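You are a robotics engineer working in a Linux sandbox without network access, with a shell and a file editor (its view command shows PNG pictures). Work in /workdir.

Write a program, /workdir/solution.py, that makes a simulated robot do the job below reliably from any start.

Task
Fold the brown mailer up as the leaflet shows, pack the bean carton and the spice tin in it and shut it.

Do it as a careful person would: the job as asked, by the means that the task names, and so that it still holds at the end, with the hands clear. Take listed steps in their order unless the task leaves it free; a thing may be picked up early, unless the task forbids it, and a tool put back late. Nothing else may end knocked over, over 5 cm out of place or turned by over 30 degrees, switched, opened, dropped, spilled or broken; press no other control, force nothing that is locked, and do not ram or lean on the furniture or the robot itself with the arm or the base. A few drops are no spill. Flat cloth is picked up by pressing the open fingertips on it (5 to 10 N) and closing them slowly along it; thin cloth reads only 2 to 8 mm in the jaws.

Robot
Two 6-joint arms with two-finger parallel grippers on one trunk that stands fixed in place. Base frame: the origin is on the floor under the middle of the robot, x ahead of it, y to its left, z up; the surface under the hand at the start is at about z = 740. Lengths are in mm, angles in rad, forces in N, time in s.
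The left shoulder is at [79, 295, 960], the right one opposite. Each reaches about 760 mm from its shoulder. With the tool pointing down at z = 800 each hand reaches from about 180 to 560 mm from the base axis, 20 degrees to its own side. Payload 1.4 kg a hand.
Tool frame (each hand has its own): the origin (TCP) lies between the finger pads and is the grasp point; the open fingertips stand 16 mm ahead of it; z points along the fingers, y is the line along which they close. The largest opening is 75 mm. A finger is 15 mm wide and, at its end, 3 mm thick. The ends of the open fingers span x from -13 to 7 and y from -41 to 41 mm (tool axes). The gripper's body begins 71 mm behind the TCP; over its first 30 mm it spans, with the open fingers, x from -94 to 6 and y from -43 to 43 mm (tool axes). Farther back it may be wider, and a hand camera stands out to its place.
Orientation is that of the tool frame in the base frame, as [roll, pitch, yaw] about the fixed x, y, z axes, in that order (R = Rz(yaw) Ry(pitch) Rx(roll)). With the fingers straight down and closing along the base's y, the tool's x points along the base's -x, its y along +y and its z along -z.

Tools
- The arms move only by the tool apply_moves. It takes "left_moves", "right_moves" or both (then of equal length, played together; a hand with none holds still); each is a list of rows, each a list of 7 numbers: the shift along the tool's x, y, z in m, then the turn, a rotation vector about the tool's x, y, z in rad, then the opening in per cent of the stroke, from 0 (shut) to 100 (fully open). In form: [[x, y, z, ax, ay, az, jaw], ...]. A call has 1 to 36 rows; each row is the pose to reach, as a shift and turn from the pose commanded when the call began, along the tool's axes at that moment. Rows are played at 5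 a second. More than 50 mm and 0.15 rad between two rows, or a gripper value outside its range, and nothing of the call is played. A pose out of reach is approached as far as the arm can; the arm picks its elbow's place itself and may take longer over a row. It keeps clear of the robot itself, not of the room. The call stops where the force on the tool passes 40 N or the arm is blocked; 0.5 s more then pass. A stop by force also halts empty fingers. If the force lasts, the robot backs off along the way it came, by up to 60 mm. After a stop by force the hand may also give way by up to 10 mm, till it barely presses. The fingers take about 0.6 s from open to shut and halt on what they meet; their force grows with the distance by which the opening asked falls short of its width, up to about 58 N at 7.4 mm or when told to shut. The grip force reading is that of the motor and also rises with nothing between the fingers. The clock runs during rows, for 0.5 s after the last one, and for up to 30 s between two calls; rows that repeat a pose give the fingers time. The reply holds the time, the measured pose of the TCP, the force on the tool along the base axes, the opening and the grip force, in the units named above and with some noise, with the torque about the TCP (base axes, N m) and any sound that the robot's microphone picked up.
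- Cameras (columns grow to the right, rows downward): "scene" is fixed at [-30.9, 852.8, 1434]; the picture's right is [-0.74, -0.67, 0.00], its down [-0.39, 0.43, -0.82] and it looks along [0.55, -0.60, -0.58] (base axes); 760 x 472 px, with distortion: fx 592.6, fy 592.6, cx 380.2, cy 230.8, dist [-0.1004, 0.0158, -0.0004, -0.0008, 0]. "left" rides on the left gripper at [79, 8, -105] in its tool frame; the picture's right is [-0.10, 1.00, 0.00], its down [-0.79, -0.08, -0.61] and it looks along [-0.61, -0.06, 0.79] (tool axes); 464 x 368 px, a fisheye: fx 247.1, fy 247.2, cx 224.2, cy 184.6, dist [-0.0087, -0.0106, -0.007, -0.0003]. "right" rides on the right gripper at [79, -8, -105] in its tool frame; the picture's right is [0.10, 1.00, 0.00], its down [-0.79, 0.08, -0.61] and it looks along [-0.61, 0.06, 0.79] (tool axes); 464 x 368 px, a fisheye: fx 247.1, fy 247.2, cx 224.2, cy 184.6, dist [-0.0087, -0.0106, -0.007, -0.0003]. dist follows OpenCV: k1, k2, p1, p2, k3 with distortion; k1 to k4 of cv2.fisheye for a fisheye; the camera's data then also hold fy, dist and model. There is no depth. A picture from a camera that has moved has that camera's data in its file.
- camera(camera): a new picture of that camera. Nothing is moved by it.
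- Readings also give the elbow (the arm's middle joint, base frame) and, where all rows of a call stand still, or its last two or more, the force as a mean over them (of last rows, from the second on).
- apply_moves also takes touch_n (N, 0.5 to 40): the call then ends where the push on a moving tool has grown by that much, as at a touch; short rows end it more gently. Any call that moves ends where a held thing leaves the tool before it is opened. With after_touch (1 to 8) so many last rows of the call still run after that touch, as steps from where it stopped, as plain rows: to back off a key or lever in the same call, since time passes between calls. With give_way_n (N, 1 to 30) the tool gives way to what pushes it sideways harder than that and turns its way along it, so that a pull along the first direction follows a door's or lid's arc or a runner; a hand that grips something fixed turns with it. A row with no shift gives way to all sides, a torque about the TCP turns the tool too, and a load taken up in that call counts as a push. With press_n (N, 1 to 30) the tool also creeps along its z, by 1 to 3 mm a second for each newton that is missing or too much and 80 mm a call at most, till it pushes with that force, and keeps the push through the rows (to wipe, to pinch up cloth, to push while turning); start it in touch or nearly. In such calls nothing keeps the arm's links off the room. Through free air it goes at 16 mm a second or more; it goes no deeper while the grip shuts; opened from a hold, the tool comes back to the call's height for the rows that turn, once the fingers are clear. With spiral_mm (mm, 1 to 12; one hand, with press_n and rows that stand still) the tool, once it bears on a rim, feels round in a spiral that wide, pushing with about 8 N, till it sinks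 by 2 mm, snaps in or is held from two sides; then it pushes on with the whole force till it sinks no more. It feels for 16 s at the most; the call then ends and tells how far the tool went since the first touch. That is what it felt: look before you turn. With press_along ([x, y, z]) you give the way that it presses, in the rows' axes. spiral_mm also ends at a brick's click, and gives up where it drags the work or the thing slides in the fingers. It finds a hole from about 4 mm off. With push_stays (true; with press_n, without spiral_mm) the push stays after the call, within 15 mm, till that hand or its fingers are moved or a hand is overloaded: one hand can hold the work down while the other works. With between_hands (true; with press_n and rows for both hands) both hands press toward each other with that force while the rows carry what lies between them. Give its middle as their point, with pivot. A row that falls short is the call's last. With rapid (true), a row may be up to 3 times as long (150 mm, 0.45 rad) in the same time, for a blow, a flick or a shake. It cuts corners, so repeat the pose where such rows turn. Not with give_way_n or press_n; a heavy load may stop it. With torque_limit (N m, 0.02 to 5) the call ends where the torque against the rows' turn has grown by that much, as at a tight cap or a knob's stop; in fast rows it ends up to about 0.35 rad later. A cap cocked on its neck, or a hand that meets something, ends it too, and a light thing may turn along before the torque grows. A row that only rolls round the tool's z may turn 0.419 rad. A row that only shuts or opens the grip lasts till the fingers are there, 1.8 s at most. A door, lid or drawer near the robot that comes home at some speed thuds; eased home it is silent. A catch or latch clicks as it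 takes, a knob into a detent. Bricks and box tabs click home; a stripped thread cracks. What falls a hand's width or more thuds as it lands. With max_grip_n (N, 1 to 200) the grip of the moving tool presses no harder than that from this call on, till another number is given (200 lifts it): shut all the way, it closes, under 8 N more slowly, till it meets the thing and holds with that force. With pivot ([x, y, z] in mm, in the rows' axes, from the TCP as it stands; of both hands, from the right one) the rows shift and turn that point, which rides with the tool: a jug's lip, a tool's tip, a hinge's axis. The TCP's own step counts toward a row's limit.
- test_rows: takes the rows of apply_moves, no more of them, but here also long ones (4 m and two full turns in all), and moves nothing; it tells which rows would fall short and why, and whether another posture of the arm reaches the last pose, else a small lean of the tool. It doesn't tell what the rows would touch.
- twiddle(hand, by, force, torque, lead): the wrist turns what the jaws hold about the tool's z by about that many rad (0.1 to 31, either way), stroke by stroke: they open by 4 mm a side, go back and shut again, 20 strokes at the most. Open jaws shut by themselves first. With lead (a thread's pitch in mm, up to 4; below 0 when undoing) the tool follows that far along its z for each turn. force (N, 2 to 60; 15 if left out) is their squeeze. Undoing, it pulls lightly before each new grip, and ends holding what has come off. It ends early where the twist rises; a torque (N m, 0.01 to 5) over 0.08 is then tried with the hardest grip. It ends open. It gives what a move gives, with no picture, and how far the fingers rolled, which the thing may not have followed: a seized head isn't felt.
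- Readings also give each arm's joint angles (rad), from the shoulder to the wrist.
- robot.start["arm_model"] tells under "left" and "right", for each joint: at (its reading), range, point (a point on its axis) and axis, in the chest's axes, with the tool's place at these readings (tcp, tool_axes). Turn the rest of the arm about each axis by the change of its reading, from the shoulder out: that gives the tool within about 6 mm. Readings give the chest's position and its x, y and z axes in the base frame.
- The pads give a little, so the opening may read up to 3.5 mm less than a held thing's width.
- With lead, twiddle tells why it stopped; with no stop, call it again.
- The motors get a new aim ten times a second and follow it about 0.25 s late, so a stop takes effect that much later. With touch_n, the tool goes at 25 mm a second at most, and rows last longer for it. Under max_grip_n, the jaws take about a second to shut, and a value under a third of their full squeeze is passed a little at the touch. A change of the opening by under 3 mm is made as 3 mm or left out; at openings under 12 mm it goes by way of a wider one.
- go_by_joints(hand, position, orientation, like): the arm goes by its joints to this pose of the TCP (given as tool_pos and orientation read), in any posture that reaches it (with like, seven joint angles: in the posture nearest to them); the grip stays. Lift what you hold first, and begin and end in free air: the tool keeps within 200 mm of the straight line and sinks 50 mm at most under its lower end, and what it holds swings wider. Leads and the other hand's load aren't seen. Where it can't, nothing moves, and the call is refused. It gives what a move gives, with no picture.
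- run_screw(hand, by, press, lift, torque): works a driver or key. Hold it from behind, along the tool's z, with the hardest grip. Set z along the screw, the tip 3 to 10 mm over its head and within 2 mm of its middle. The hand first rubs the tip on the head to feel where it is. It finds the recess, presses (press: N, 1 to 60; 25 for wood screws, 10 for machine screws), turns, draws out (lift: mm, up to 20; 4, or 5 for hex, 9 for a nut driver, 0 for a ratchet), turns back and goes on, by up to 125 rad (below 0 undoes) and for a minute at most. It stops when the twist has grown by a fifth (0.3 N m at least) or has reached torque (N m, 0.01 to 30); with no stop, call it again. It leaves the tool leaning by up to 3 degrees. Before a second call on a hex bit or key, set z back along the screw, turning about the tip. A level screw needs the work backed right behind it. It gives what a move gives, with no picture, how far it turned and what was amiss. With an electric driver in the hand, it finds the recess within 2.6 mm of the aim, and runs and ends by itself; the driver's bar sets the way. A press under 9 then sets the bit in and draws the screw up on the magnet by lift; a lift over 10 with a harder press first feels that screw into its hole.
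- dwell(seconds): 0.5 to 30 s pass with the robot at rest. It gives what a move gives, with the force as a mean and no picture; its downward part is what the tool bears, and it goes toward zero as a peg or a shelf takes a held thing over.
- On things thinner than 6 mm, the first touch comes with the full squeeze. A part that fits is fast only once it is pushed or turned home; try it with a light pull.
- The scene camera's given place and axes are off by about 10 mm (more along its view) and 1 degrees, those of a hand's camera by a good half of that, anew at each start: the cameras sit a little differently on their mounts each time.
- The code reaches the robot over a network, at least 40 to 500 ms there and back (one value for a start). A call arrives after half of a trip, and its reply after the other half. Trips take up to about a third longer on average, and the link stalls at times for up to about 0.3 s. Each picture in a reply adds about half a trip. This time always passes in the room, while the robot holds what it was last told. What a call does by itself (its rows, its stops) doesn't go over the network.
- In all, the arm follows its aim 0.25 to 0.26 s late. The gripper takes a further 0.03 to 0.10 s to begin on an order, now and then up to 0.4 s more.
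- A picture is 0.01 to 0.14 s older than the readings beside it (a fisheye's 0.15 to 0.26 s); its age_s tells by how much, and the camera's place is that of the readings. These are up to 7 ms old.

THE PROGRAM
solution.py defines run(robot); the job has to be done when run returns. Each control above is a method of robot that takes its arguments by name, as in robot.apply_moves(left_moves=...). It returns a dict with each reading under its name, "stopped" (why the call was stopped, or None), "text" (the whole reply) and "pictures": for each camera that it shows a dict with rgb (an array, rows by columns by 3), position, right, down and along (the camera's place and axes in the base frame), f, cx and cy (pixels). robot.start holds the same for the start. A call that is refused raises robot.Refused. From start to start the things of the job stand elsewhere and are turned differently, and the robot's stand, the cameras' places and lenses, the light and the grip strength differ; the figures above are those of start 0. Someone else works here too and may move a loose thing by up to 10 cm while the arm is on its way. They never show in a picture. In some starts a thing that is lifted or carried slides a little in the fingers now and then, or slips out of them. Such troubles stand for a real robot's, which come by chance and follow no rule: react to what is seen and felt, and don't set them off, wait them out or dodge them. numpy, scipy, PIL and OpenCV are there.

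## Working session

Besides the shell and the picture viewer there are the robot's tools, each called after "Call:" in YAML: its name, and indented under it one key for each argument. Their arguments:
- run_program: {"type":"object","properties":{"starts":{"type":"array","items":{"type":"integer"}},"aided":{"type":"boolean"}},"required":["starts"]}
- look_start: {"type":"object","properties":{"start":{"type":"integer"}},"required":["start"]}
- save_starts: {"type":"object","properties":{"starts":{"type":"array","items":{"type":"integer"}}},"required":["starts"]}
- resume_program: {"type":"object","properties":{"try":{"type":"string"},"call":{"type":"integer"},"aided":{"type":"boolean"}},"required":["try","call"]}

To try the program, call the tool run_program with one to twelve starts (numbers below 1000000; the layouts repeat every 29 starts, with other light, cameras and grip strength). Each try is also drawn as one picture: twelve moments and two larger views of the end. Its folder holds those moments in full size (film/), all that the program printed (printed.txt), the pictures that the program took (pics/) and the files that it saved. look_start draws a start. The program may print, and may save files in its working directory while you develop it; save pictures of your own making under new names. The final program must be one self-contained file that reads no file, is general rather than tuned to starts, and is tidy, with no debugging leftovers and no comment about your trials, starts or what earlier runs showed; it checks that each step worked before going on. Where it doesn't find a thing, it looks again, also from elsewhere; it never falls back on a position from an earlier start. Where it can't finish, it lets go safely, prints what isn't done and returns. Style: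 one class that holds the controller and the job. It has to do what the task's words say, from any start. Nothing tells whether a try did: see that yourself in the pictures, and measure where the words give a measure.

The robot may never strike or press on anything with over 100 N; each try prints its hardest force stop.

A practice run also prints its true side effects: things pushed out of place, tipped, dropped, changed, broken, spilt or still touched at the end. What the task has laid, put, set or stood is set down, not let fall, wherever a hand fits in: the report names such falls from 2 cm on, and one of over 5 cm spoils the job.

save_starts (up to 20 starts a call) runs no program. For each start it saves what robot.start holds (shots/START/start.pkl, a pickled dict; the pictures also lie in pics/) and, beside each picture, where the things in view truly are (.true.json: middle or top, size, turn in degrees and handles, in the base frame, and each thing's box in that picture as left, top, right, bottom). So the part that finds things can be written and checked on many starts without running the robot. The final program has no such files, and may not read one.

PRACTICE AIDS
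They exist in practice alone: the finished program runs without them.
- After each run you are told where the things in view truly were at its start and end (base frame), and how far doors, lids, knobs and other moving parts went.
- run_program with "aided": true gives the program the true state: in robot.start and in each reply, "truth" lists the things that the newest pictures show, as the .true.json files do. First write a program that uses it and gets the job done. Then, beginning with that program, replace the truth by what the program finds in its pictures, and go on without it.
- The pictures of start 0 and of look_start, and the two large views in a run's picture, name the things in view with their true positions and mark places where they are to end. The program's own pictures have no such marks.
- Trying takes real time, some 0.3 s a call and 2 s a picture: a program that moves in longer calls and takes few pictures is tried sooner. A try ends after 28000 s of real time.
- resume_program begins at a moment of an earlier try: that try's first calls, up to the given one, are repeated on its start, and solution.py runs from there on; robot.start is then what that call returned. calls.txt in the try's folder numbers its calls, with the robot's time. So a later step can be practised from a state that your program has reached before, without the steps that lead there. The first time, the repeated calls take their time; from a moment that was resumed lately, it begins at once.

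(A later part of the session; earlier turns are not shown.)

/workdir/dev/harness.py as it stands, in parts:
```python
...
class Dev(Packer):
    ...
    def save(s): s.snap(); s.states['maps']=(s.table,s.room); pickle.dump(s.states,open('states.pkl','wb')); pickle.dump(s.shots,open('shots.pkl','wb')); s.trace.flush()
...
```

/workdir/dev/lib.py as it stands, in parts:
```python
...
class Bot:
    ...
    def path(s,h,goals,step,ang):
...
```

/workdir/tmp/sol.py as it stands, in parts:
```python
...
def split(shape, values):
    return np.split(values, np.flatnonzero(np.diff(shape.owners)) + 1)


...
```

View /workdir/runs/152_start133/film.png

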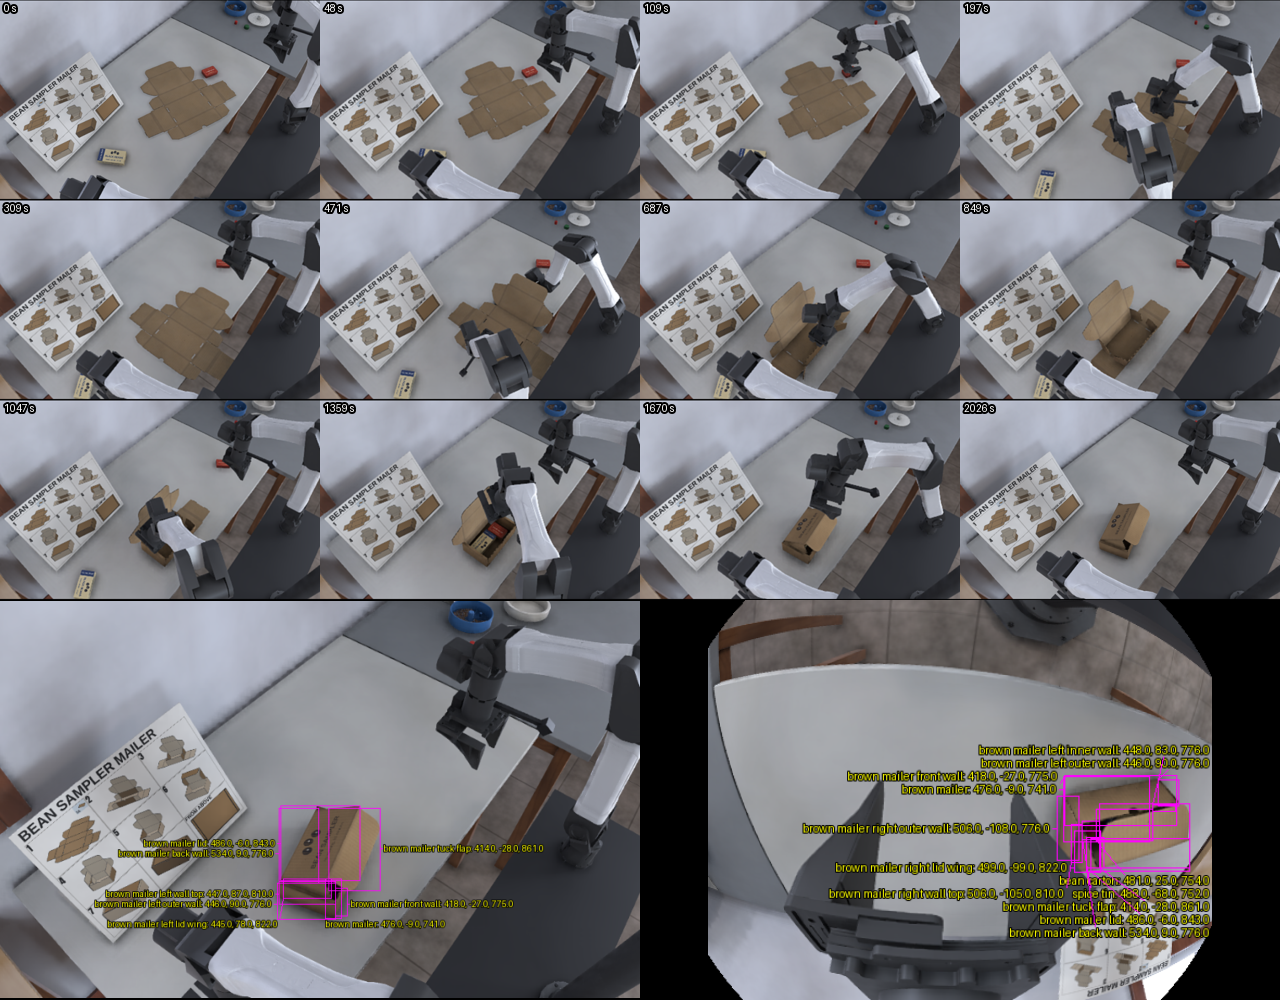

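View /workdir/runs/152_start134/film.png

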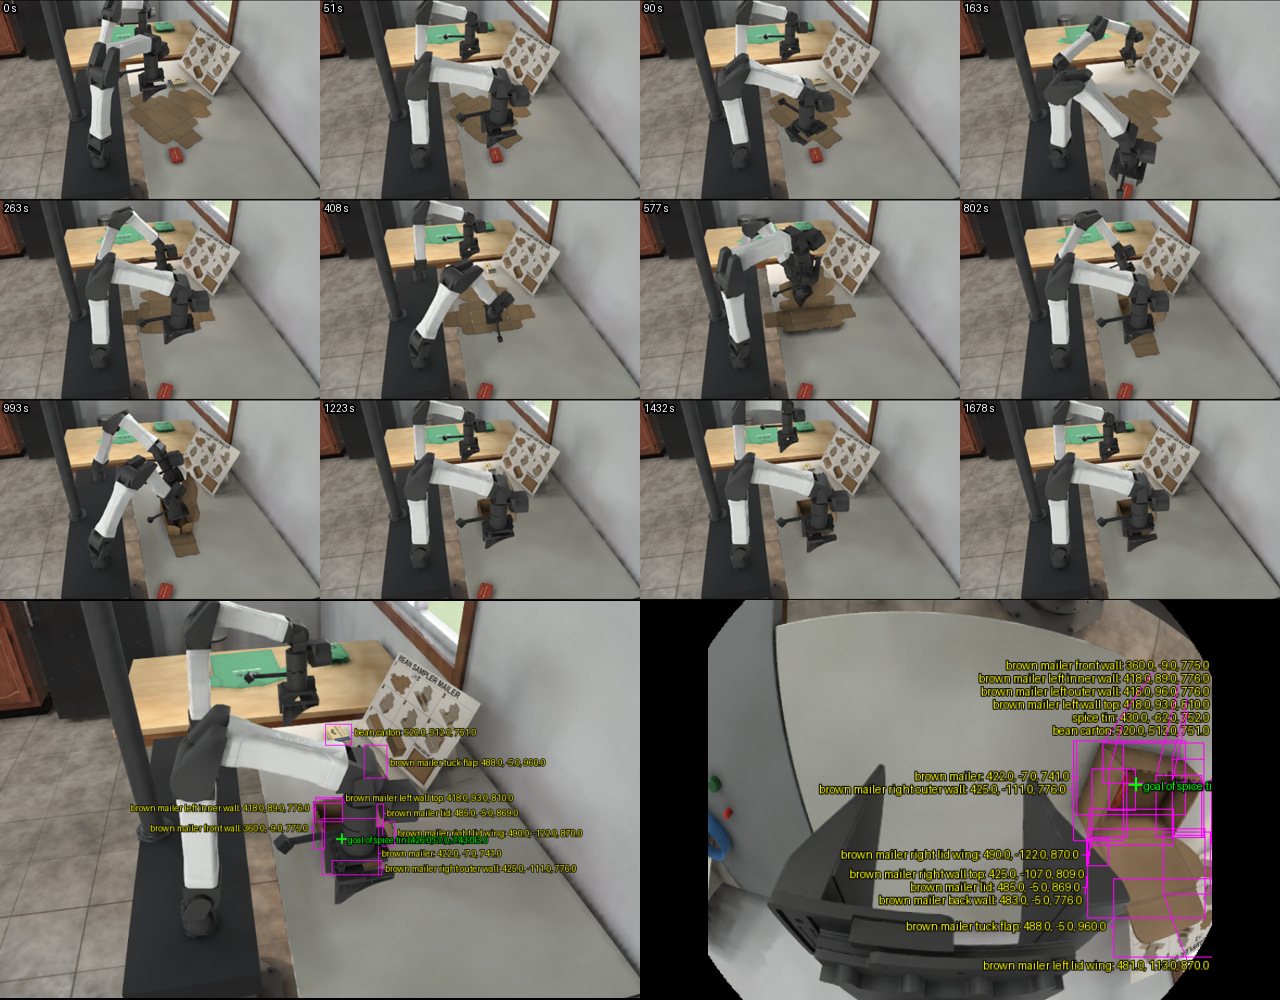

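```bash
cd /workdir && head -3 runs/152_start134/calls.txt; grep -n "" runs/152_start134/calls.txt | awk -F: '$1>=660 && $1<=800' | cut -d: -f2- | cut -c1-150 | awk 'NR%1==0' | head -150
```

```text
1 3.4 s apply_moves
2 6.3 s apply_moves
3 7.3 s dwell
660 1152.3 s apply_moves
661 1153.2 s apply_moves
662 1155.0 s apply_moves
663 1156.4 s apply_moves
664 1157.9 s apply_moves
665 1160.7 s apply_moves
666 1165.1 s apply_moves
667 1166.1 s apply_moves
668 1167.2 s dwell
669 1167.3 s camera
670 1170.0 s apply_moves
671 1171.0 s apply_moves
672 1172.1 s dwell
673 1172.2 s camera
674 1176.7 s apply_moves
675 1180.4 s apply_moves
676 1181.4 s apply_moves
677 1182.4 s dwell
678 1182.5 s camera
679 1185.0 s apply_moves
680 1186.1 s apply_moves
681 1187.2 s dwell
682 1187.3 s camera
683 1193.3 s apply_moves
684 1195.8 s apply_moves
685 1197.2 s apply_moves
686 1200.4 s apply_moves
687 1202.0 s apply_moves
688 1203.5 s apply_moves
689 1204.9 s apply_moves
690 1208.4 s apply_moves
691 1211.9 s apply_moves
692 1212.9 s apply_moves
693 1214.0 s dwell
694 1214.0 s camera
695 1216.5 s apply_moves
696 1217.5 s apply_moves
697 1218.6 s dwell
698 1218.7 s camera
699 1222.8 s apply_moves
700 1226.5 s apply_moves
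701 1227.5 s apply_moves
702 1228.6 s dwell
703 1228.7 s camera
704 1231.2 s apply_moves
705 1232.2 s apply_moves
706 1233.2 s dwell
707 1233.3 s camera
708 1235.8 s apply_moves
709 1240.1 s apply_moves
710 1241.3 s apply_moves
711 1242.4 s dwell
712 1242.5 s camera
713 1244.1 s apply_moves
714 1245.1 s apply_moves
715 1246.7 s apply_moves
716 1247.5 s apply_moves
717 1248.7 s apply_moves
718 1249.7 s apply_moves
719 1250.5 s apply_moves
720 1253.9 s apply_moves
721 1255.1 s apply_moves
722 1256.2 s apply_moves
723 1261.9 s apply_moves
724 1263.0 s dwell
725 1263.1 s camera
726 1267.5 s apply_moves
727 1268.5 s apply_moves
728 1269.5 s apply_moves
729 1270.5 s apply_moves
730 1271.5 s apply_moves
731 1272.5 s apply_moves
732 1273.5 s apply_moves
733 1274.7 s apply_moves
734 1277.4 s apply_moves
735 1280.0 s apply_moves
736 1283.6 s apply_moves
737 1287.1 s apply_moves
738 1288.1 s apply_moves
739 1289.2 s dwell
740 1289.3 s camera
741 1291.8 s apply_moves
742 1292.8 s apply_moves
743 1293.9 s dwell
744 1294.0 s camera
745 1298.3 s apply_moves
746 1302.0 s apply_moves
747 1303.0 s apply_moves
748 1304.0 s dwell
749 1304.1 s camera
750 1306.6 s apply_moves
751 1307.6 s apply_moves
752 1308.7 s dwell
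753 1309.0 s camera
754 1314.6 s apply_moves
755 1318.2 s apply_moves
756 1319.4 s apply_moves
757 1320.5 s dwell
758 1320.6 s camera
759 1322.5 s apply_moves
760 1323.5 s apply_moves
761 1325.1 s apply_moves
762 1326.0 s apply_moves
763 1327.2 s apply_moves
764 1328.2 s apply_moves
765 1329.2 s apply_moves
766 1330.2 s apply_moves
767 1331.2 s apply_moves
768 1332.3 s apply_moves
769 1333.2 s apply_moves
770 1336.2 s apply_moves
771 1337.4 s apply_moves
772 1338.4 s apply_moves
773 1341.4 s apply_moves
774 1348.6 s apply_moves
775 1349.8 s apply_moves
776 1351.2 s apply_moves
777 1352.4 s apply_moves
778 1353.8 s apply_moves
779 1355.2 s apply_moves
780 1359.5 s apply_moves
781 1360.5 s apply_moves
782 1361.6 s dwell
783 1361.8 s camera
784 1364.2 s apply_moves
785 1365.2 s apply_moves
786 1366.3 s dwell
787 1366.4 s camera
788 1370.5 s apply_moves
789 1374.0 s apply_moves
790 1375.0 s apply_moves
791 1376.1 s dwell
792 1376.2 s camera
793 1378.7 s apply_moves
794 1379.7 s apply_moves
795 1380.8 s dwell
796 1380.8 s camera
797 1383.2 s apply_moves
798 1384.3 s dwell
799 1384.4 s camera
800 1385.9 s apply_moves
```

```bash
cd /workdir && cat src/45_plan.py; ls runs/152_start134/pics | grep png | sort -n | tail -60 | tr '\n' ' '
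```

```text
    # ---- Making room

    def crowding(self, frames, points, margin=20):
        """How much the points come too near to the furniture as they ride through the frames."""
        return np.mean([max(0, margin - least(self.room, apply(frame, points))) for frame in frames])

    def route(self, start, goal, points):
        """Poses from the start to the goal, bowed aside as far as the furniture asks."""
        frames = between(start, goal)
        shares = np.sin(np.linspace(0, np.pi, len(frames)))
        routes = [[nudged(frame, *bow * share, 0) for frame, share in zip(frames, shares)] for bow in BOWS]
        costs = [self.crowding(route, points) + norm(bow) / 50 for route, bow in zip(routes, BOWS)]
        return routes[np.argmin(costs)]

    def choose_places(self):
        """Choose the station for the long walls, with the lid to one side, and the bench for the rest."""
        def station(side, shift):
            return flat_pose(STATION, shift - 40 * side, -90 - 90 * side)

        def cost(choice):
            side, shift = choice
            goal = station(*choice)
            return (self.crowding([goal], MAILER.points) + abs(shift) / 7
                    + abs(wrap(yaw_of(goal) - yaw_of(self.box))) / 3 - 8 * side)

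        choice = min(product((1, -1), range(-90, 91, 15)), key=cost)
        self.side, self.station = choice[0], station(*choice)
        reach = sampled(SIDE_ROOM + mirrored(SIDE_ROOM))
        self.bench = nudged(BENCH, *min(
            product((0, -5), range(-90, 91, 30), (-3, 0, 3)), key=lambda change:
            self.crowding([nudged(BENCH, *change)], reach, 10) + norm(change * vec(.3, .1, .5))))

    def clear_way(self):
        """Move the items to where neither the mailer nor the hands will sweep."""
        walls = placed(MAILER, list(panel_frames({**self.folds, 'front': 80, 'back': 80}).values()))
        swept = (covered(self.route(self.box, self.station, MAILER.points), [hull(MAILER.points)])
                 | covered(self.route(self.station, self.bench, walls), [hull(walls)])
                 | covered([self.station], [WALL_ROOM * vec(self.side, 1)])
                 | covered([self.bench], [SIDE_ROOM + mirrored(SIDE_ROOM)]))
        free = np.minimum(depth_in(swept == 0) - depth_in(swept), self.table + 10)
        for item in ITEMS:
            self.find(item)
            if least(free, apply(self.places[item], sampled(footprint(item)))) < 22:
                self.park(item, free)

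    def park(self, item, free):
        """Move the item to a near spot that lies deep in the free field and suits the hand."""
        grip = self.pick(item, (12, 22, 0, 35, -12, -24))
        place, rim = self.places[item], sampled(footprint(item), 15)
        changes = np.array(list(product(*[range(-300, 301, 20)] * 2, range(-90, 91, 30))))
        costs = [norm(change * vec(.06, .06, .03)) - min(40, least(free, apply(nudged(place, *change), rim)))
                 for change in changes]
        spots = (nudged(place, *changes[index]) for index in np.argsort(costs))
        spot = next((spot for spot in spots if self.handles(item, spot, grip)
                     and self.handles(item, spot, aim(0, item.tilt), aim(180, item.tilt))), place)
        self.set_down(item, spot, grip)

    def plan_slide(self, frames):
        """Both hands' ways from two spots on the blank, through as many of the frames as can be."""
        def strain(tracks):
            reaches = [norm((track - self.arms[hand].points[0])[:, :2], axis=1)
                       for hand, track in zip(HANDS, tracks)]
            return np.abs(np.array(reaches) - 380).max() - norm(tracks[0][0] - tracks[1][0]) / 3

        for count in sorted({max(2, round(share * len(frames))) for share in (1, .7, .5, .3)})[::-1]:
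            tracks = [np.array([apply(frame, spot) for frame in frames[:count]]) for spot in SPOTS]
            tracks = [track for track in tracks
                      if track[:, 0].min() > self.edge + 15 and least(self.room, track) > 60]
            for pair in sorted(permutations(tracks, 2), key=strain):
                if norm(pair[0][0] - pair[1][0]) > 170 and (pair[0] - pair[1])[:, 1].min() > 70:
                    ways = {hand: self.leaning(hand, track) for hand, track in zip(HANDS, pair)}
                    if all(ways.values()) and min(map(self.apart, *ways.values())) > 20:
                        return frames[count - 1], ways
        raise Snag('the fingers find no hold on the blank')

    def leaning(self, hand, track):
        """Ways along the track, with the fingers as steep as the reach allows, or None."""
        reach = norm((track - self.arms[hand].points[0])[:, :2], axis=1)
        for azimuth in (35, 15, 55, 75):
            ways = [Way(aim(azimuth if hand == 'right' else -azimuth, tilt), tip, np.zeros(3), 0)
                    for tip, tilt in zip(track, np.interp(reach, [440, 570], [9, 30]))]
            if all(self.reaches(hand, way) for way in
                   (shifted(ways[0], 60 * UP), shifted(ways[-1], 60 * UP), ways[-1], *ways[::3])):
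                return ways

    def apart(self, *ways):
        """How near the arms come to each other with the hands at these ways."""
        (left, sizes), (right, radii) = (balls(self.arms[hand], inverse(self.arms[hand], way), 0)
                                         for hand, way in zip(HANDS, ways))
        return (cdist(left, right) - sizes[:, None] - radii).min()
755_left.png 761_right.png 765_right.png 770_right.png 783_right.png 799_left.png 803_left.png 808_right.png 812_right.png 817_left.png 843_left.png 847_left.png 852_right.png 856_right.png 859_left.png 862_left.png 865_left.png 869_left.png 872_left.png 875_left.png 879_right.png 882_right.png 885_right.png 896_left.png 900_left.png 905_right.png 909_right.png 912_left.png 915_left.png 918_left.png 922_left.png 925_left.png 928_left.png 932_right.png 935_right.png 938_right.png 949_left.png 953_left.png 958_right.png 962_right.png 965_left.png 968_left.png 971_left.png 980_left.png 984_left.png 990_right.png 994_right.png 997_left.png 1000_left.png 1003_left.png 1007_left.png 1010_left.png 1013_left.png 1017_right.png 1020_right.png 1023_right.png 1033_left.png 1037_left.png 1042_right.png 1047_right.png 
```

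```bash
cd /workdir && ls runs/152_start134/pics | grep png | sort -n | awk -F_ '$1>720 && $1<830' | tr '\n' ' '; cat dev/mont.py; python3 - <<'E'
from PIL import Image, ImageDraw
import glob,os,re
fs=sorted(glob.glob('runs/152_start134/pics/*.png'),key=lambda f:int(os.path.basename(f).split('_')[0]))
fs=[f for f in fs if 745<int(os.path.basename(f).split('_')[0])<900]
print(len(fs))
W=5
im=Image.new('RGB',(W*348,((len(fs)+W-1)//W)*276))
for i,f in enumerate(fs):
    p=Image.open(f).convert('RGB').resize((348,276)); ImageDraw.Draw(p).text((3,3),os.path.basename(f),fill='yellow'); im.paste(p,((i%W)*348,(i//W)*276))
im.save('tmp/m.png')
E
```

```text
726_left.png 730_left.png 735_right.png 739_right.png 751_left.png 755_left.png 761_right.png 765_right.png 770_right.png 783_right.png 799_left.png 803_left.png 808_right.png 812_right.png 817_left.png import sys,cv2,glob,numpy as np
# mont.py run pattern scale cols [from] [to]
run,pat,sc,cols=sys.argv[1],sys.argv[2],float(sys.argv[3]),int(sys.argv[4])
d=glob.glob('/workdir/runs/%s*'%run)[0]
fs=sorted(f for p in pat.split(',') for f in glob.glob(d+'/'+p))
a=int(sys.argv[5]) if len(sys.argv)>5 else 0; z=int(sys.argv[6]) if len(sys.argv)>6 else None
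fs=fs[a:z]; ims=[]
for f in fs:
    i=cv2.imread(f); i=cv2.resize(i,None,fx=sc,fy=sc,interpolation=cv2.INTER_CUBIC if sc>1 else cv2.INTER_AREA)
    if ('left' in f or 'right' in f) and '/pics/' in f: i=i[::-1,::-1].copy()
    cv2.putText(i,f.split('/')[-1][:-4],(5,18),0,.6,(0,0,255),2); ims.append(i)
H=max(i.shape[0] for i in ims);W=max(i.shape[1] for i in ims)
ims=[cv2.copyMakeBorder(i,0,H-i.shape[0],0,W-i.shape[1],0) for i in ims]
while len(ims)%cols: ims.append(ims[0]*0)
cv2.imwrite('/workdir/tmp/m.png',np.vstack([np.hstack(ims[i:i+cols]) for i in range(0,len(ims),cols)]))
25
```

View /workdir/tmp/m.png

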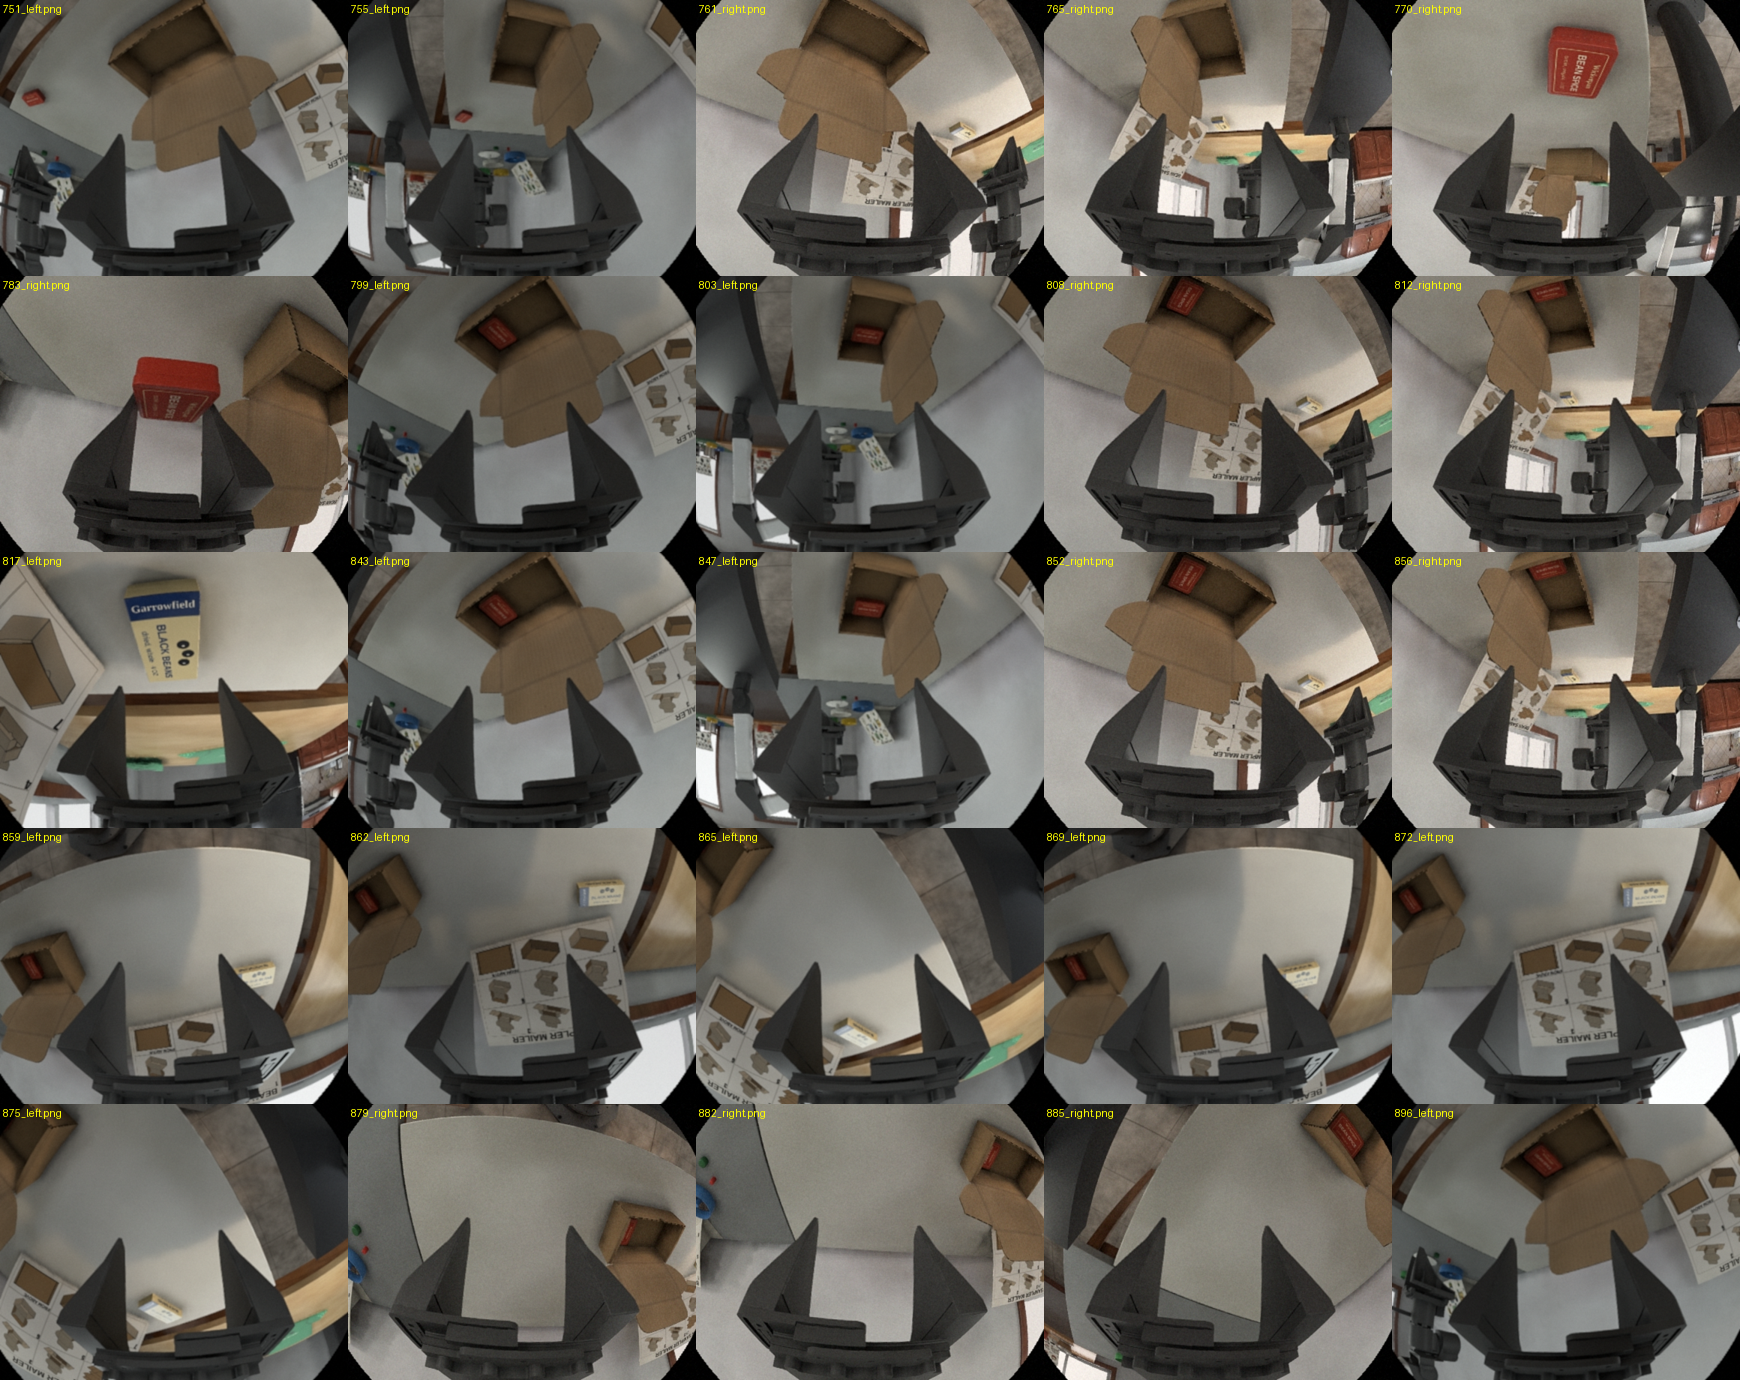

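```bash
cd /workdir && cat src/40_look.py; grep -n "Item\b\|Item(" -A3 src/10_model.py src/00_head.py | head -60
```

```text
    # ---- Looking

    def view(self, hand):
        """A picture from the hand at rest."""
        self.call('dwell', seconds=.5)
        return self.develop(SimpleNamespace(hand=hand, rgb=self.picture(hand)['rgb'],
                                            q=self.read_joints(hand), gap=self.read_gap(hand)))

    def develop(self, view):
        """Give the view its camera's pose and its colours, as far as the hand is known."""
        arm = self.arms[view.hand]
        view.lens, view.camera = arm.lens, camera_at(arm, view.q)
        view.hidden = hand_mask(view.rgb.shape[:2], arm.lens, arm.mount, view.gap)
        view.tones = tones(view.rgb) - arm.grey[:, None, None]
        return view

    def calibrate(self, views):
        """Learn from views of the flat blank where it lies and where the hands truly are."""
        def arms_with(change):
            return {hand: corrected(self.arms[hand], own)
                    for hand, own in zip(HANDS, np.split(change[3:], 2))}

        def arrange(change):
            arms, blank = arms_with(change), nudged(box, *change[:3]) @ pose(origin=1.5 * UP)
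            return ([(arm.lens, [inv(arm.mount)]) for arm in arms.values()]
                    + [(arms[view.hand].lens, [inv(camera_at(arms[view.hand], view.q)) @ blank])
                       for view in views])

        sights = []
        for hand, arm in self.arms.items():
            own = [view for view in views if view.hand == hand]
            sights.append(finger_sight(own))
            change, _ = fit_edges(sights[-1:], lambda change: [(arm.lens, [inv(twist(change) @ arm.mount)])],
                                  MOUNT_SPREAD, (28, 14, 7, 3))
            arm.mount = twist(change) @ arm.mount
            arm.grey = arm.grey + table_tone([self.develop(view) for view in own])
        views = [self.develop(view) for view in views]
        box, _ = best_poses(plan_scores(plan_evidence(views, 'brown'), BLANK))[0]
        sights += [(likeness(view, 'brown'), MAILER) for view in views]
        change, agreed = fit_edges(sights, arrange, np.r_[30, 30, 6, ARM_SPREAD, ARM_SPREAD],
                                   (36, 24, 16, 10, 6, 3, 3))
        self.box, self.arms = nudged(box, *change[:3]), arms_with(change)
        return agreed

    def look_around(self, hand, spots):
        """Views from spots that are given for the left hand."""
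        side, views = 1 if hand == 'left' else -1, []
        for x, y, z, azimuth, tilt in spots:
            self.jump(hand, Way(aim(side * azimuth, tilt), vec(x, side * y, z), np.zeros(3), None))
            views.append(self.view(hand))
        self.stand_by(hand)
        return views

    def stand_by(self, hand):
        self.jump(hand, Way(aim(0, 0), vec(310, 330 if hand == 'left' else -330, 940), np.zeros(3), None))

    def survey(self):
        """Find the blank, the table's free top and the items."""
        self.stand_by('right')
        for _ in range(3):
            arms = deepcopy(self.arms)
            views = [view for hand in HANDS for view in self.look_around(hand, SURVEY)]
            if self.calibrate(views) > .6:
                break
            for hand in HANDS:
                self.arms[hand] = arms[hand]
                self.arms[hand].told = self.read_pose(hand)
        else:
            raise Snag('the blank is not to be seen')
        for hand in HANDS:
            self.settle(hand)
        self.map_table([self.develop(view) for view in views])
        self.choose_places()

    def map_table(self, views):
        """Find the items, and chart how far the table's edges and the furniture are."""
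        table, self.edge = bare_table(views, covered([self.box], BLANK))
        ahead = PLAN[..., 0] - self.edge
        self.area = grown(table, 130) & (ahead > -20)
        for item in ITEMS:
            self.places[item] = self.locate(item, views, self.area)
            if self.places[item] is not None:
                table = table | grown(covered([self.places[item]], [footprint(item)]), 45)
        holes = cv2.connectedComponents(np.uint8(table == 0))[1]
        table = table | (np.bincount(holes.ravel())[holes] < 1200)
        self.table = depth_in(table & (ahead > 0))
        self.room = depth_in(table | (ahead < 70)) - depth_in((table == 0) & (ahead >= 70))

    def locate(self, item, views, area):
        """Where the item lies on this area of the table, as the views show it, or None."""
        def seen_as(view, change):
            return inv(view.camera) @ nudged(place, *change)

        for marks in guises(item):
            scores = [plan_scores(np.where(area, plan_evidence(views, mark.colour, mark.height), -1),
                                  mark.outlines) for mark in marks]
            for place, score in best_poses(np.average(scores, 0, [mark.area for mark in marks])):
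                change, agreed = fit_marks(marks, views, seen_as, vec(10, 10, 10), (12, 8, 4, 3))
                if min(score, agreed) > .33 and score + agreed > .85:
                    return nudged(place, *change)

    def vantage(self, hand, target, offset):
        """A way from which the camera, about the offset from the target, has it in clear view."""
        arm = self.arms[hand]
        for drop, share in product((0, 30, 60), np.linspace(0, 1, 9)):
            spot = target + offset - drop * UP
            spot = spot + share * (vec(310, arm.points[0, 1], spot[2]) - spot)
            ray = target - spot
            axes = aim(np.degrees(np.arctan2(ray[1], ray[0])),
                       np.degrees(np.arctan2(norm(ray[:2]), -ray[2])) - 16)
            way = Way(axes, spot + axes @ (TIP - arm.mount[:3, 3]), np.zeros(3), STROKE)
            if self.reaches(hand, way, .12):
                return way
        raise Snag('there is no place to look from')

    def view_mailer(self):
        """Views of the whole mailer from both sides."""
        points = apply(self.box, placed(MAILER, list(panel_frames(self.folds).values())))
        middle, views = (points.min(0) + points.max(0)) / 2, []
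        for hand, side in zip(HANDS, SIDES):
            self.stand_by(HANDS[side > 0])
            for x, y, z in ((-170, 90, 360), (-100, 260, 375)):
                offset = vec(max(x, 250 - middle[0]), side * y, TABLE + z - middle[2])
                self.jump(hand, self.vantage(hand, middle, offset))
                self.play({hand: [shifted(self.arms[hand].way, self.arms[hand].shift)]}, hold=1)
                views.append(self.view(hand))
        return views

    def inspect(self, hinges):
        """See where the mailer is, how these hinges stand and what lies in it."""
        for _ in range(2):
            expected, views = self.box, self.view_mailer()
            box, folds, agreed = fit_mailer(views, self.box, self.folds, hinges)
            if agreed < .35:
                box, folds, agreed = fit_mailer(views, self.box, self.folds, HINGES)
            if agreed < .25:
                raise Snag('the mailer is not to be made out')
            self.box, self.folds = box, folds
            if self.off(expected) < 60:
                break
        for side in filter(self.rolled, SIDES):
            self.folds.update(dict.fromkeys([*side_wall(side), *ears(side), *WALLS.values()], 89.7))
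        for item in ITEMS:
            if self.places[item] is None and self.rolled(1) and any(
                    shown_inside(marks[-1], view, self.box) > .2 for marks in guises(item) for view in views):
                self.packed.add(item)

    def height(self, name):
        """How high the far edge of a panel stands above the table."""
        outline = solid(PANELS[name][3])
        far = outline[norm(np.cross(outline - PANELS[name][1], PANELS[name][2]), axis=1).argmax()]
        return apply(panel_frames(self.folds)[name], far)[2] - 1.5
src/10_model.py:103:Item = namedtuple('Item', 'name colour size corner hand tilt berth lean squeeze')
src/10_model.py-104-PRINTS = {'bean carton': (
src/10_model.py-105-    ('black', [vec(*middle) + 5.6 * np.transpose(cos_sin(np.arange(0, 360, 30)))
src/10_model.py-106-               for middle in ((-2, 13), (10.5, 17.3), (23, 13))]),
--
src/10_model.py:108:ITEMS = (Item('spice tin', 'red', (76, 50, 18), 5, 'right', 35, (58, 6, 90), -9, 16),
src/10_model.py:109:         Item('bean carton', 'cream', (110, 55, 23), .5, 'left', 22, (-27, 17, 0), 17, 11))
src/10_model.py-110-
src/10_model.py-111-Step = namedtuple('Step', 'name done act hinges')
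src/10_model.py-112-TRIES = 5
```

```bash
cd /workdir && cat src/20_sight.py
```

```text
def solid(points):
    return np.c_[points, np.zeros(len(points))][:, :3]


def hull(points):
    return cv2.convexHull(np.float32(points[:, :2]))[:, 0]


def sampled(corners, step=4.0):
    """Points along a closed outline."""
    corners = solid(corners)
    sides = []
    for a, b in zip(corners, np.roll(corners, -1, 0)):
        count = int(np.ceil(norm(b - a) / step))
        sides.append(a + np.outer(np.arange(count) + .5, b - a) / count)
    return np.concatenate(sides)


def shape_of(outlines, thickness=0, step=4.0):
    """Faces for the edge search: points along their outlines, and the face that owns each."""
    rims = [sampled(outline, step) for outline in outlines]
    owners = np.repeat(np.arange(len(rims)), [len(rim) for rim in rims])
    return Shape(np.concatenate(rims), owners, thickness)


def filled(outlines, step):
    """Points along the outlines and all over their faces, and the face that owns each."""
    faces = []
    for outline in outlines:
        grid = product(*map(np.arange, outline.min(0) + step / 2, outline.max(0), (step, step)))
        inner = [point for point in grid if cv2.pointPolygonTest(np.float32(outline), point, False) > 0]
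        faces.append(np.r_[sampled(outline, step), solid(np.reshape(inner, (-1, 2)))])
    return Shape(np.concatenate(faces), np.repeat(np.arange(len(faces)), list(map(len, faces))), 0)


def footprint(item):
    """The item's outline from above, with its corners cut off."""
    x, y, cut = item.size[0] / 2, item.size[1] / 2, item.corner
    half = [(x - cut, -y), (x, cut - y), (x, y - cut), (x - cut, y)]
    return np.array(half + mirrored(half))


def block(item):
    corners, height = footprint(item), item.size[2]
    sides = [[(*a, 0), (*b, 0), (*b, height), (*a, height)]
             for a, b in zip(corners, np.roll(corners, 1, 0))]
    return shape_of([[(*corner, height) for corner in corners], *sides], step=2.5)


def guises(item):
    """The sets of marks by which the item is known: what is printed on its top, and its body."""
    def mark(colour, outlines, height, shape=None):
        shape = shape or shape_of([solid(outline) + height * UP for outline in outlines], step=2.5)
        area = sum(cv2.contourArea(np.float32(outline)) for outline in outlines)
        return Mark(colour, outlines, height, shape, area)

    printed = [mark(*part, item.size[2]) for part in PRINTS.get(item.name, ())]
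    body = [mark(item.colour, [footprint(item)], item.size[2] / 2, block(item))]
    return [printed, body] if printed else [body]


def finger_outline(side):
    """A finger of the open hand as its camera sees it."""
    inner = [(-42.6, 0, -40), (-22.2, 0, -10), (-15.4, 0, 0), (-11, 0, 5), (-3.5, 0, 12),
             (5, 0, 16.3)]
    outer = [(5, 2, 16.3), (6.5, 2.95, 14.5), (6.5, 4.8, 5), (6.5, 7.3, -10), (6.5, 10.9, -20),
             (6.5, 23.4, -50), (6.5, 24.85, -56)]
    return (np.array(inner + outer) + [0, STROKE / 2, 0]) * [1, side, 1]


Shape = namedtuple('Shape', 'points owners thickness')
Mark = namedtuple('Mark', 'colour outlines height shape area')
Match = namedtuple('Match', 'shape normals targets tried')
BLANK = [outline for *_, outline in PANELS.values()]
MAILER = shape_of(BLANK, 3)
FACES = filled(BLANK, 13)
FINGERS = shape_of([finger_outline(1), finger_outline(-1)], step=2)
WOBBLE = vec(.6, .6, .6, .002, .002, .002)      # how far one picture's camera may be off
MOUNT_SPREAD = vec(5, 5, 5, .008, .008, .008)
ARM_SPREAD = np.r_[np.radians([.6, .7, .7, 3.5, 1.5, 2.5]), 2.5, 2.5, 2.5, MOUNT_SPREAD, 2.5, 1.5, 1.5, .004]
HOME = np.radians([-6, 6, 99, 76, 90, -6])      # a posture in which the readings are nearly true
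SURVEY = ((310, 330, 960, 0, 0), (400, 330, 1010, 0, 20), (420, 110, 1000, -10, 20),
          (330, 100, 930, -20, -5), (400, 60, 844, -90, 0), (300, 20, 834, 0, 10),
          (420, 100, 854, 20, -15), (350, 30, 864, -70, -5), (300, 250, 900, 60, 0))


def project(lens, points):
    """Pixels of points that are given in the frame of a fisheye camera."""
    radius = np.hypot(points[..., 0], points[..., 1]) + 1e-9
    angle = np.arctan2(radius, points[..., 2])
    focus, column, row, *bends = lens
    bend = np.polyval([*bends[::-1], 1], np.minimum(angle, 1.2) ** 2)
    return points[..., :2] * (focus * angle * bend / radius)[..., None] + [column, row]


def lookup(image, pixels, outside=np.nan):
    return map_coordinates(image, [pixels[..., 1], pixels[..., 0]], order=1, cval=outside)


def ramp(values, low, high):
    return np.clip((values - low) / (high - low), 0, 1)


def placed(shape, frames):
    frames = np.asarray(frames)[np.minimum(shape.owners, len(frames) - 1)]
    return np.einsum('nij,nj->ni', frames[:, :3, :3], shape.points) + frames[:, :3, 3]


def painted(size, outlines):
    mask = np.zeros(size, np.uint8)
    for outline in outlines:
        cv2.fillPoly(mask, [np.int32(outline * 16)], 1, shift=4)
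    return mask


def split(shape, values):
    return np.split(values, np.flatnonzero(np.diff(shape.owners)) + 1)


def hand_mask(size, lens, mount, gap):
    """The pixels that the camera's own hand hides."""
    finger = np.array([(7, 0, 17), (7, 4, 17), (-4, 0, 13), (-16, 0, 0), (-46, 0, -40),
                       (-94, 0, -57), (7, 26, -56), (7, 0, -56)]) + [0, gap / 2, 0]
    body = np.array([(x, y, z) for x in (7, -94) for y in (-55, 55) for z in (-56, -200)])
    hulls = []
    for corners in (finger, finger * [1, -1, 1], body):
        shares = np.linspace(0, .5, 4)[:, None, None, None]
        points = (shares * corners + (1 - shares) * corners[:, None]).reshape(-1, 3)
        hulls.append(hull(project(lens, apply(inv(mount), points))))
    return cv2.dilate(painted(size, hulls), np.ones((7, 7))) > 0


def tones(rgb):
    """How warm, how red and how light each pixel is."""
    red, green, blue = cv2.split(np.log(cv2.GaussianBlur(np.float32(rgb), (0, 0), .7) + 4))
    return np.array([red - blue, red - green, (red + green + blue) / 3])


def likeness(view, colour):
    """How much each pixel looks like the colour, from 0 to 1; not a number where it is hidden."""
    warm, red, light = view.tones
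    unseen = view.hidden | (light < 2.8)
    if colour == 'black':
        darker = cv2.morphologyEx(np.float32(light), cv2.MORPH_BLACKHAT, np.ones((27, 27)))
        return np.where(unseen, np.nan, ramp(darker, .1, .65))
    share = {'brown': ramp(warm, .03, .39) * ramp(red, .5, .35), 'red': ramp(red, .15, .6),
             'cream': ramp(warm, .03, .22) * ramp(red, .15, .1) + ramp(warm, -.05, -.3),
             'blue': ramp(warm, -.05, -.3)}[colour]
    dark = (light < np.percentile(light, 80) - .8) & (share < .5)
    return np.where(unseen | dark, np.nan, share)


def match_edges(image, shape, lens, frames, window):
    """Find the shape's silhouette in the image, within the window of where the frames put it."""
    points = placed(shape, frames)
    pixels = project(lens, points)
    outlines = split(shape, pixels)
    normals = []
    for outline in outlines:
        out = (np.roll(outline, -1, 0) - np.roll(outline, 1, 0))[:, ::-1] * [1, -1]
        normals.append(out / (norm(out, axis=1)[:, None] + 1e-9) * np.sign((out * outline).sum()))
    normals = np.concatenate(normals)
    steps = np.eye(4, 3, -1)[3] * shape.thickness / 2
    shift = ((project(lens, placed(shape._replace(points=shape.points + steps), frames)) - pixels)
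             * normals).sum(1)
    pixels = pixels + np.abs(shift)[:, None] * normals
    mask = np.float32(painted(image.shape, outlines))
    clear = lookup(mask, pixels[:, None] + normals[:, None] * vec(2, 3.5, 5)[:, None], 1).max(1) < .3
    offsets = np.arange(-window - 2.5, window + 2.6, .5)
    profile = lookup(image, pixels[clear, None] + normals[clear, None] * offsets[:, None])
    fall = sliding_window_view(profile, 11, 1) @ vec(1, 1, 1, 1, 1, 0, -1, -1, -1, -1, -1) / 5
    tried = np.isfinite(fall[:, 2 * window]).sum()
    fall, offsets = np.nan_to_num(fall, nan=-1), offsets[5:-5]
    best = np.clip((fall * (1 - .3 * np.abs(offsets) / window)).argmax(1), 1, len(offsets) - 2)
    before, peak, after = (fall[np.arange(len(best)), best + step] for step in (-1, 0, 1))
    found = (peak > .35) & (np.minimum(before, after) > 0) & (peak > np.maximum(before, after) - .02)
    curve = np.maximum(2 * peak - before - after, 1e-6)
    offset = offsets[best] + np.clip(.25 * (after - before) / curve, -.5, .5)
    kept = np.flatnonzero(clear)[found]
    edges = Shape(shape.points[kept] + np.sign(shift[kept])[:, None] * steps, shape.owners[kept], 0)
    return Match(edges, normals[kept], (pixels * normals).sum(1)[kept] + offset[found], tried)


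def misfit(match, lens, frames):
    return (project(lens, placed(match.shape, frames)) * match.normals).sum(1) - match.targets


def fit_edges(sights, arrange, spreads, windows):
    """The corrections with which shapes best meet their edges in the images.

    A sight is an image and a shape. From corrections of about the size of the spreads, arrange
    gives each sight's lens and its frames in the camera. Also gives the share of edges that agree.
    """
    def setups(scaled):
        return [(lens, twist(wobble * WOBBLE) @ np.asarray(frames)) for (lens, frames), wobble in
                zip(arrange(scaled[:count] * spreads), scaled[count:].reshape(-1, 6))]

    def misfits(scaled):
        return np.concatenate([misfit(match, *setup) for match, setup in zip(matches, setups(scaled))])

    count = len(spreads)
    scaled = np.zeros(count + 6 * len(sights))
    nudges = block_diag(np.eye(count), np.tile(np.eye(6), len(sights))) / 100
    for window in windows:
        matches = [match_edges(*sight, *setup, window) for sight, setup in zip(sights, setups(scaled))]
        errors = misfits(scaled)
        slopes = np.array([misfits(scaled + nudge) - errors for nudge in nudges]).T * 100
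        ends = np.cumsum([len(match.targets) for match in matches])[:-1]
        slopes = np.c_[slopes[:, :count], block_diag(*np.split(slopes[:, count:], ends))]
        step, scatter = np.zeros(len(scaled)), max(.5, window / 5)
        for width in (3, 2, 1, 1):
            left = errors + slopes @ step
            weighted = slopes.T / (4 * scatter ** 2 * (1 + (left / width / scatter) ** 2))
            step = -np.linalg.solve(weighted @ slopes + np.eye(len(step)), weighted @ errors + scaled)
        scaled = scaled + step
    return scaled[:count] * spreads, (np.abs(left) < 1).sum() / max(40, sum(m.tried for m in matches))


PLAN = np.stack(np.meshgrid(np.arange(120, 900, 4.0), np.arange(-680, 640, 4.0), indexing='ij'), -1)


def from_above(view, image, height=0):
    """The image drawn onto the plan of the table."""
    points = np.dstack([PLAN, np.full(PLAN.shape[:2], TABLE + height)])
    return lookup(image, project(view.lens, apply(inv(view.camera), points)))


def plan_evidence(views, colour, height=0):
    """From 1 where the plan has the colour to -1 where it has not."""
    seen = np.array([from_above(view, likeness(view, colour), height) for view in views])
    return (np.nansum(2 * ramp(seen, .4, .8) - 1, 0) - .05) / (np.isfinite(seen).sum(0) + .1)


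def plan_scores(evidence, outlines):
    """How well the outlines cover the evidence, up to 1, at each cell and every 5 degrees of turn."""
    half = int(np.abs(np.concatenate(outlines)).max() / 3.4) + 5
    scores = []
    for yaw in range(0, 360, 5):
        turned = [(outline @ rz(yaw)[:2, :2].T / 4 + half)[:, ::-1] for outline in outlines]
        inside = painted((2 * half + 1,) * 2, turned)
        ring = grown(inside, 16) - grown(inside, 4)
        kernel = (inside / inside.sum() - ring / ring.sum()) / 2
        scores.append(cv2.filter2D(np.float32(evidence), -1, kernel, borderType=cv2.BORDER_REPLICATE))
    return np.array(scores)


def best_poses(scores):
    """The three poses apart from each other that score best, and their scores."""
    best, yaws = scores.max(0), 5 * scores.argmax(0)
    peaks = sorted(zip(*np.nonzero(best == cv2.dilate(best, np.ones((25, 25))))), key=best.__getitem__)
    return [(flat_pose(*PLAN[peak], yaws[peak]), best[peak]) for peak in peaks[:-4:-1]]


def fit_marks(marks, views, seen_as, spreads, windows):
    """Fit an item by its marks; from a view and corrections, seen_as gives its pose in the camera."""
    def arrange(change):
        return [(view.lens, [seen_as(view, change)]) for view in views] * len(marks)

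    return fit_edges([(likeness(view, mark.colour), mark.shape) for mark in marks for view in views],
                     arrange, spreads, windows)


def cells(points):
    return (np.asarray(points)[..., :2] - PLAN[0, 0])[..., ::-1] / 4


def covered(frames, outlines):
    """The cells of the plan that the outlines cover in any of the frames."""
    return painted(PLAN.shape[:2], [cells(apply(frame, solid(outline)))
                                    for frame in frames for outline in outlines])


def depth_in(mask):
    """How far each cell of the plan lies inside the mask."""
    return 4 * cv2.distanceTransform(np.uint8(mask > 0), cv2.DIST_L2, 5)


def grown(mask, margin):
    return np.uint8(depth_in(mask == 0) <= margin)


def least(field, points):
    """The lowest value that a field over the plan has at the points."""
    return map_coordinates(field, cells(points).T[::-1], order=1, mode='nearest').min()


def bare_table(views, blank):
    """The cells of the plan that show the plain top on which the blank lies, and its near edge."""
    grain = []
    for view in views:
        light = np.float32(view.tones[2])
        fine = np.abs(light - cv2.GaussianBlur(light, (0, 0), 2.5))
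        grain.append(from_above(view, np.where(view.hidden, np.nan, fine)))
    grain = np.ma.median(np.ma.masked_invalid(grain), 0).filled(1)
    ahead = PLAN[..., 0]
    edge = ahead[(np.median(grain, 1) > .024) & (ahead[:, 0] < 360)].max(initial=ahead.min())
    plain = (cv2.medianBlur(np.uint8(grain < .03), 5) | grown(blank, 18)) & (ahead > edge)
    labels = cv2.connectedComponents(grown(depth_in(plain) > 32, 32))[1]
    return labels == np.bincount(labels[blank > 0]).argmax(), edge


def nudged(frame, x, y, yaw):
    return pose(rz(yaw) @ frame[:3, :3], frame[:3, 3] + (x, y, 0))


def finger_sight(views):
    light = np.median([view.tones[2] for view in views], 0)
    return -2 * np.exp(light - np.percentile(light, 80)), FINGERS


def table_tone(views):
    """The warmth and redness of the grey table in these views."""
    warm, red, light = (np.array([from_above(view, np.where(view.hidden, np.nan, view.tones[index]))
                                  for view in views]) for index in range(3))
    table = light > np.nanmedian(light)
    return vec(np.percentile(warm[table], 40), np.percentile(red[table], 40), 0)


def corrected(arm, change):
    """The arm with corrections to its joints' zeros, its place, its camera's mount and its lens."""
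    bias, offset, mount, lens = np.split(change, [6, 9, 15])
    offset = offset + (forward(arm, HOME + arm.bias) - forward(arm, HOME + arm.bias + bias))[:3, 3]
    return SimpleNamespace(**{**vars(arm), 'bias': arm.bias + bias, 'offset': arm.offset + offset,
                              'shift': arm.offset + offset, 'mount': twist(mount) @ arm.mount,
                              'lens': arm.lens + np.r_[lens, 0, 0, 0]})


def camera_at(arm, q):
    return pose(origin=arm.offset) @ forward(arm, q + arm.bias) @ arm.mount
```

```bash
cd /workdir && ls dev tmp/*.py | tr '\n' ' '; cat runs/152_start134/pics/862_left.json; cat mk.sh; cat tmp/fresh.py; sed -n 95,112p src/10_model.py
```

```text
tmp/a.py tmp/bs.py tmp/c1.py tmp/c2.py tmp/c3.py tmp/c4.py tmp/cal1.py tmp/cal2.py tmp/cal3.py tmp/cal4.py tmp/d.py tmp/e.py tmp/e1.py tmp/ev.py tmp/fing.py tmp/fresh.py tmp/g.py tmp/hard.py tmp/ink.py tmp/job.py tmp/job_back.py tmp/job_front.py tmp/k.py tmp/k10.py tmp/k2.py tmp/k3.py tmp/k4.py tmp/k5.py tmp/k6.py tmp/k7.py tmp/k8.py tmp/k9.py tmp/lay.py tmp/lf.py tmp/low.py tmp/o.py tmp/obst.py tmp/ortho.py tmp/ov.py tmp/reach.py tmp/roll1.py tmp/show.py tmp/sol.py tmp/solution_138.py tmp/solution_149.py tmp/solution_152.py tmp/sp.py tmp/st.py tmp/t.py tmp/top.py tmp/tops.py tmp/tops2.py tmp/v.py tmp/v1.py tmp/v10.py tmp/v11.py tmp/v12.py tmp/v13.py tmp/v14.py tmp/v15.py tmp/v16.py tmp/v2.py tmp/v3.py tmp/v4.py tmp/v5.py tmp/v6.py tmp/v7.py tmp/v8.py tmp/v9.py  dev: __pycache__ bot2.py bot3.py box.py cal.py coll.py compat.py data.py ed.py env.py harness.py insp.py lib.py lint.py mont.py ops.py rel.py smoke.py spheres.npy trk.py vis.py {"position": [281.8, 338.6, 1093.0], "right": [0.0968, 0.9943, 0.045], "down": [0.4759, -0.0859, 0.8754], "along": [0.8741, -0.0634, -0.4815], "f": 247.1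, "cx": 224.2, "cy": 184.6, "fy": 247.2, "dist": [-0.0087, -0.0106, -0.007, -0.0003], "model": "fisheye", "age_s": 0.186}#!/bin/bash
# usage: mk.sh RUN CALL  -> solution.py from tmp/job.py
cd /workdir
(echo "import sys; sys.path.insert(0,'/workdir/dev')"; echo "from harness import *"; cat tmp/job.py; echo "def run(robot): guard(resume(robot,'$1',$2),job)") > solution.py
import sys; sys.path.insert(0,'/workdir/dev')
from harness import *
def job(s):
    s.survey(); s.do()
def run(robot): guard(Dev(robot), job)
    """Fingers that straddle the lid or the tuck from above, slanting in from its right side."""
    return rz(-slant) @ rx(90)


OVER = 138              # from this angle on, the finger that bends a wall also holds the floor down
SUNK = 33               # from this angle of the lid on, its wings dip into the box
PIN = along(0, 40)      # the bulk of a hand that pins the floor thus faces the lid

Item = namedtuple('Item', 'name colour size corner hand tilt berth lean squeeze')
PRINTS = {'bean carton': (
    ('black', [vec(*middle) + 5.6 * np.transpose(cos_sin(np.arange(0, 360, 30)))
               for middle in ((-2, 13), (10.5, 17.3), (23, 13))]),
    ('blue', [np.array([(-55, -27.3), (-33.5, -27.3), (-33.5, 27.3), (-55, 27.3)])]))}
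ITEMS = (Item('spice tin', 'red', (76, 50, 18), 5, 'right', 35, (58, 6, 90), -9, 16),
         Item('bean carton', 'cream', (110, 55, 23), .5, 'left', 22, (-27, 17, 0), 17, 11))

Step = namedtuple('Step', 'name done act hinges')
TRIES = 5
```

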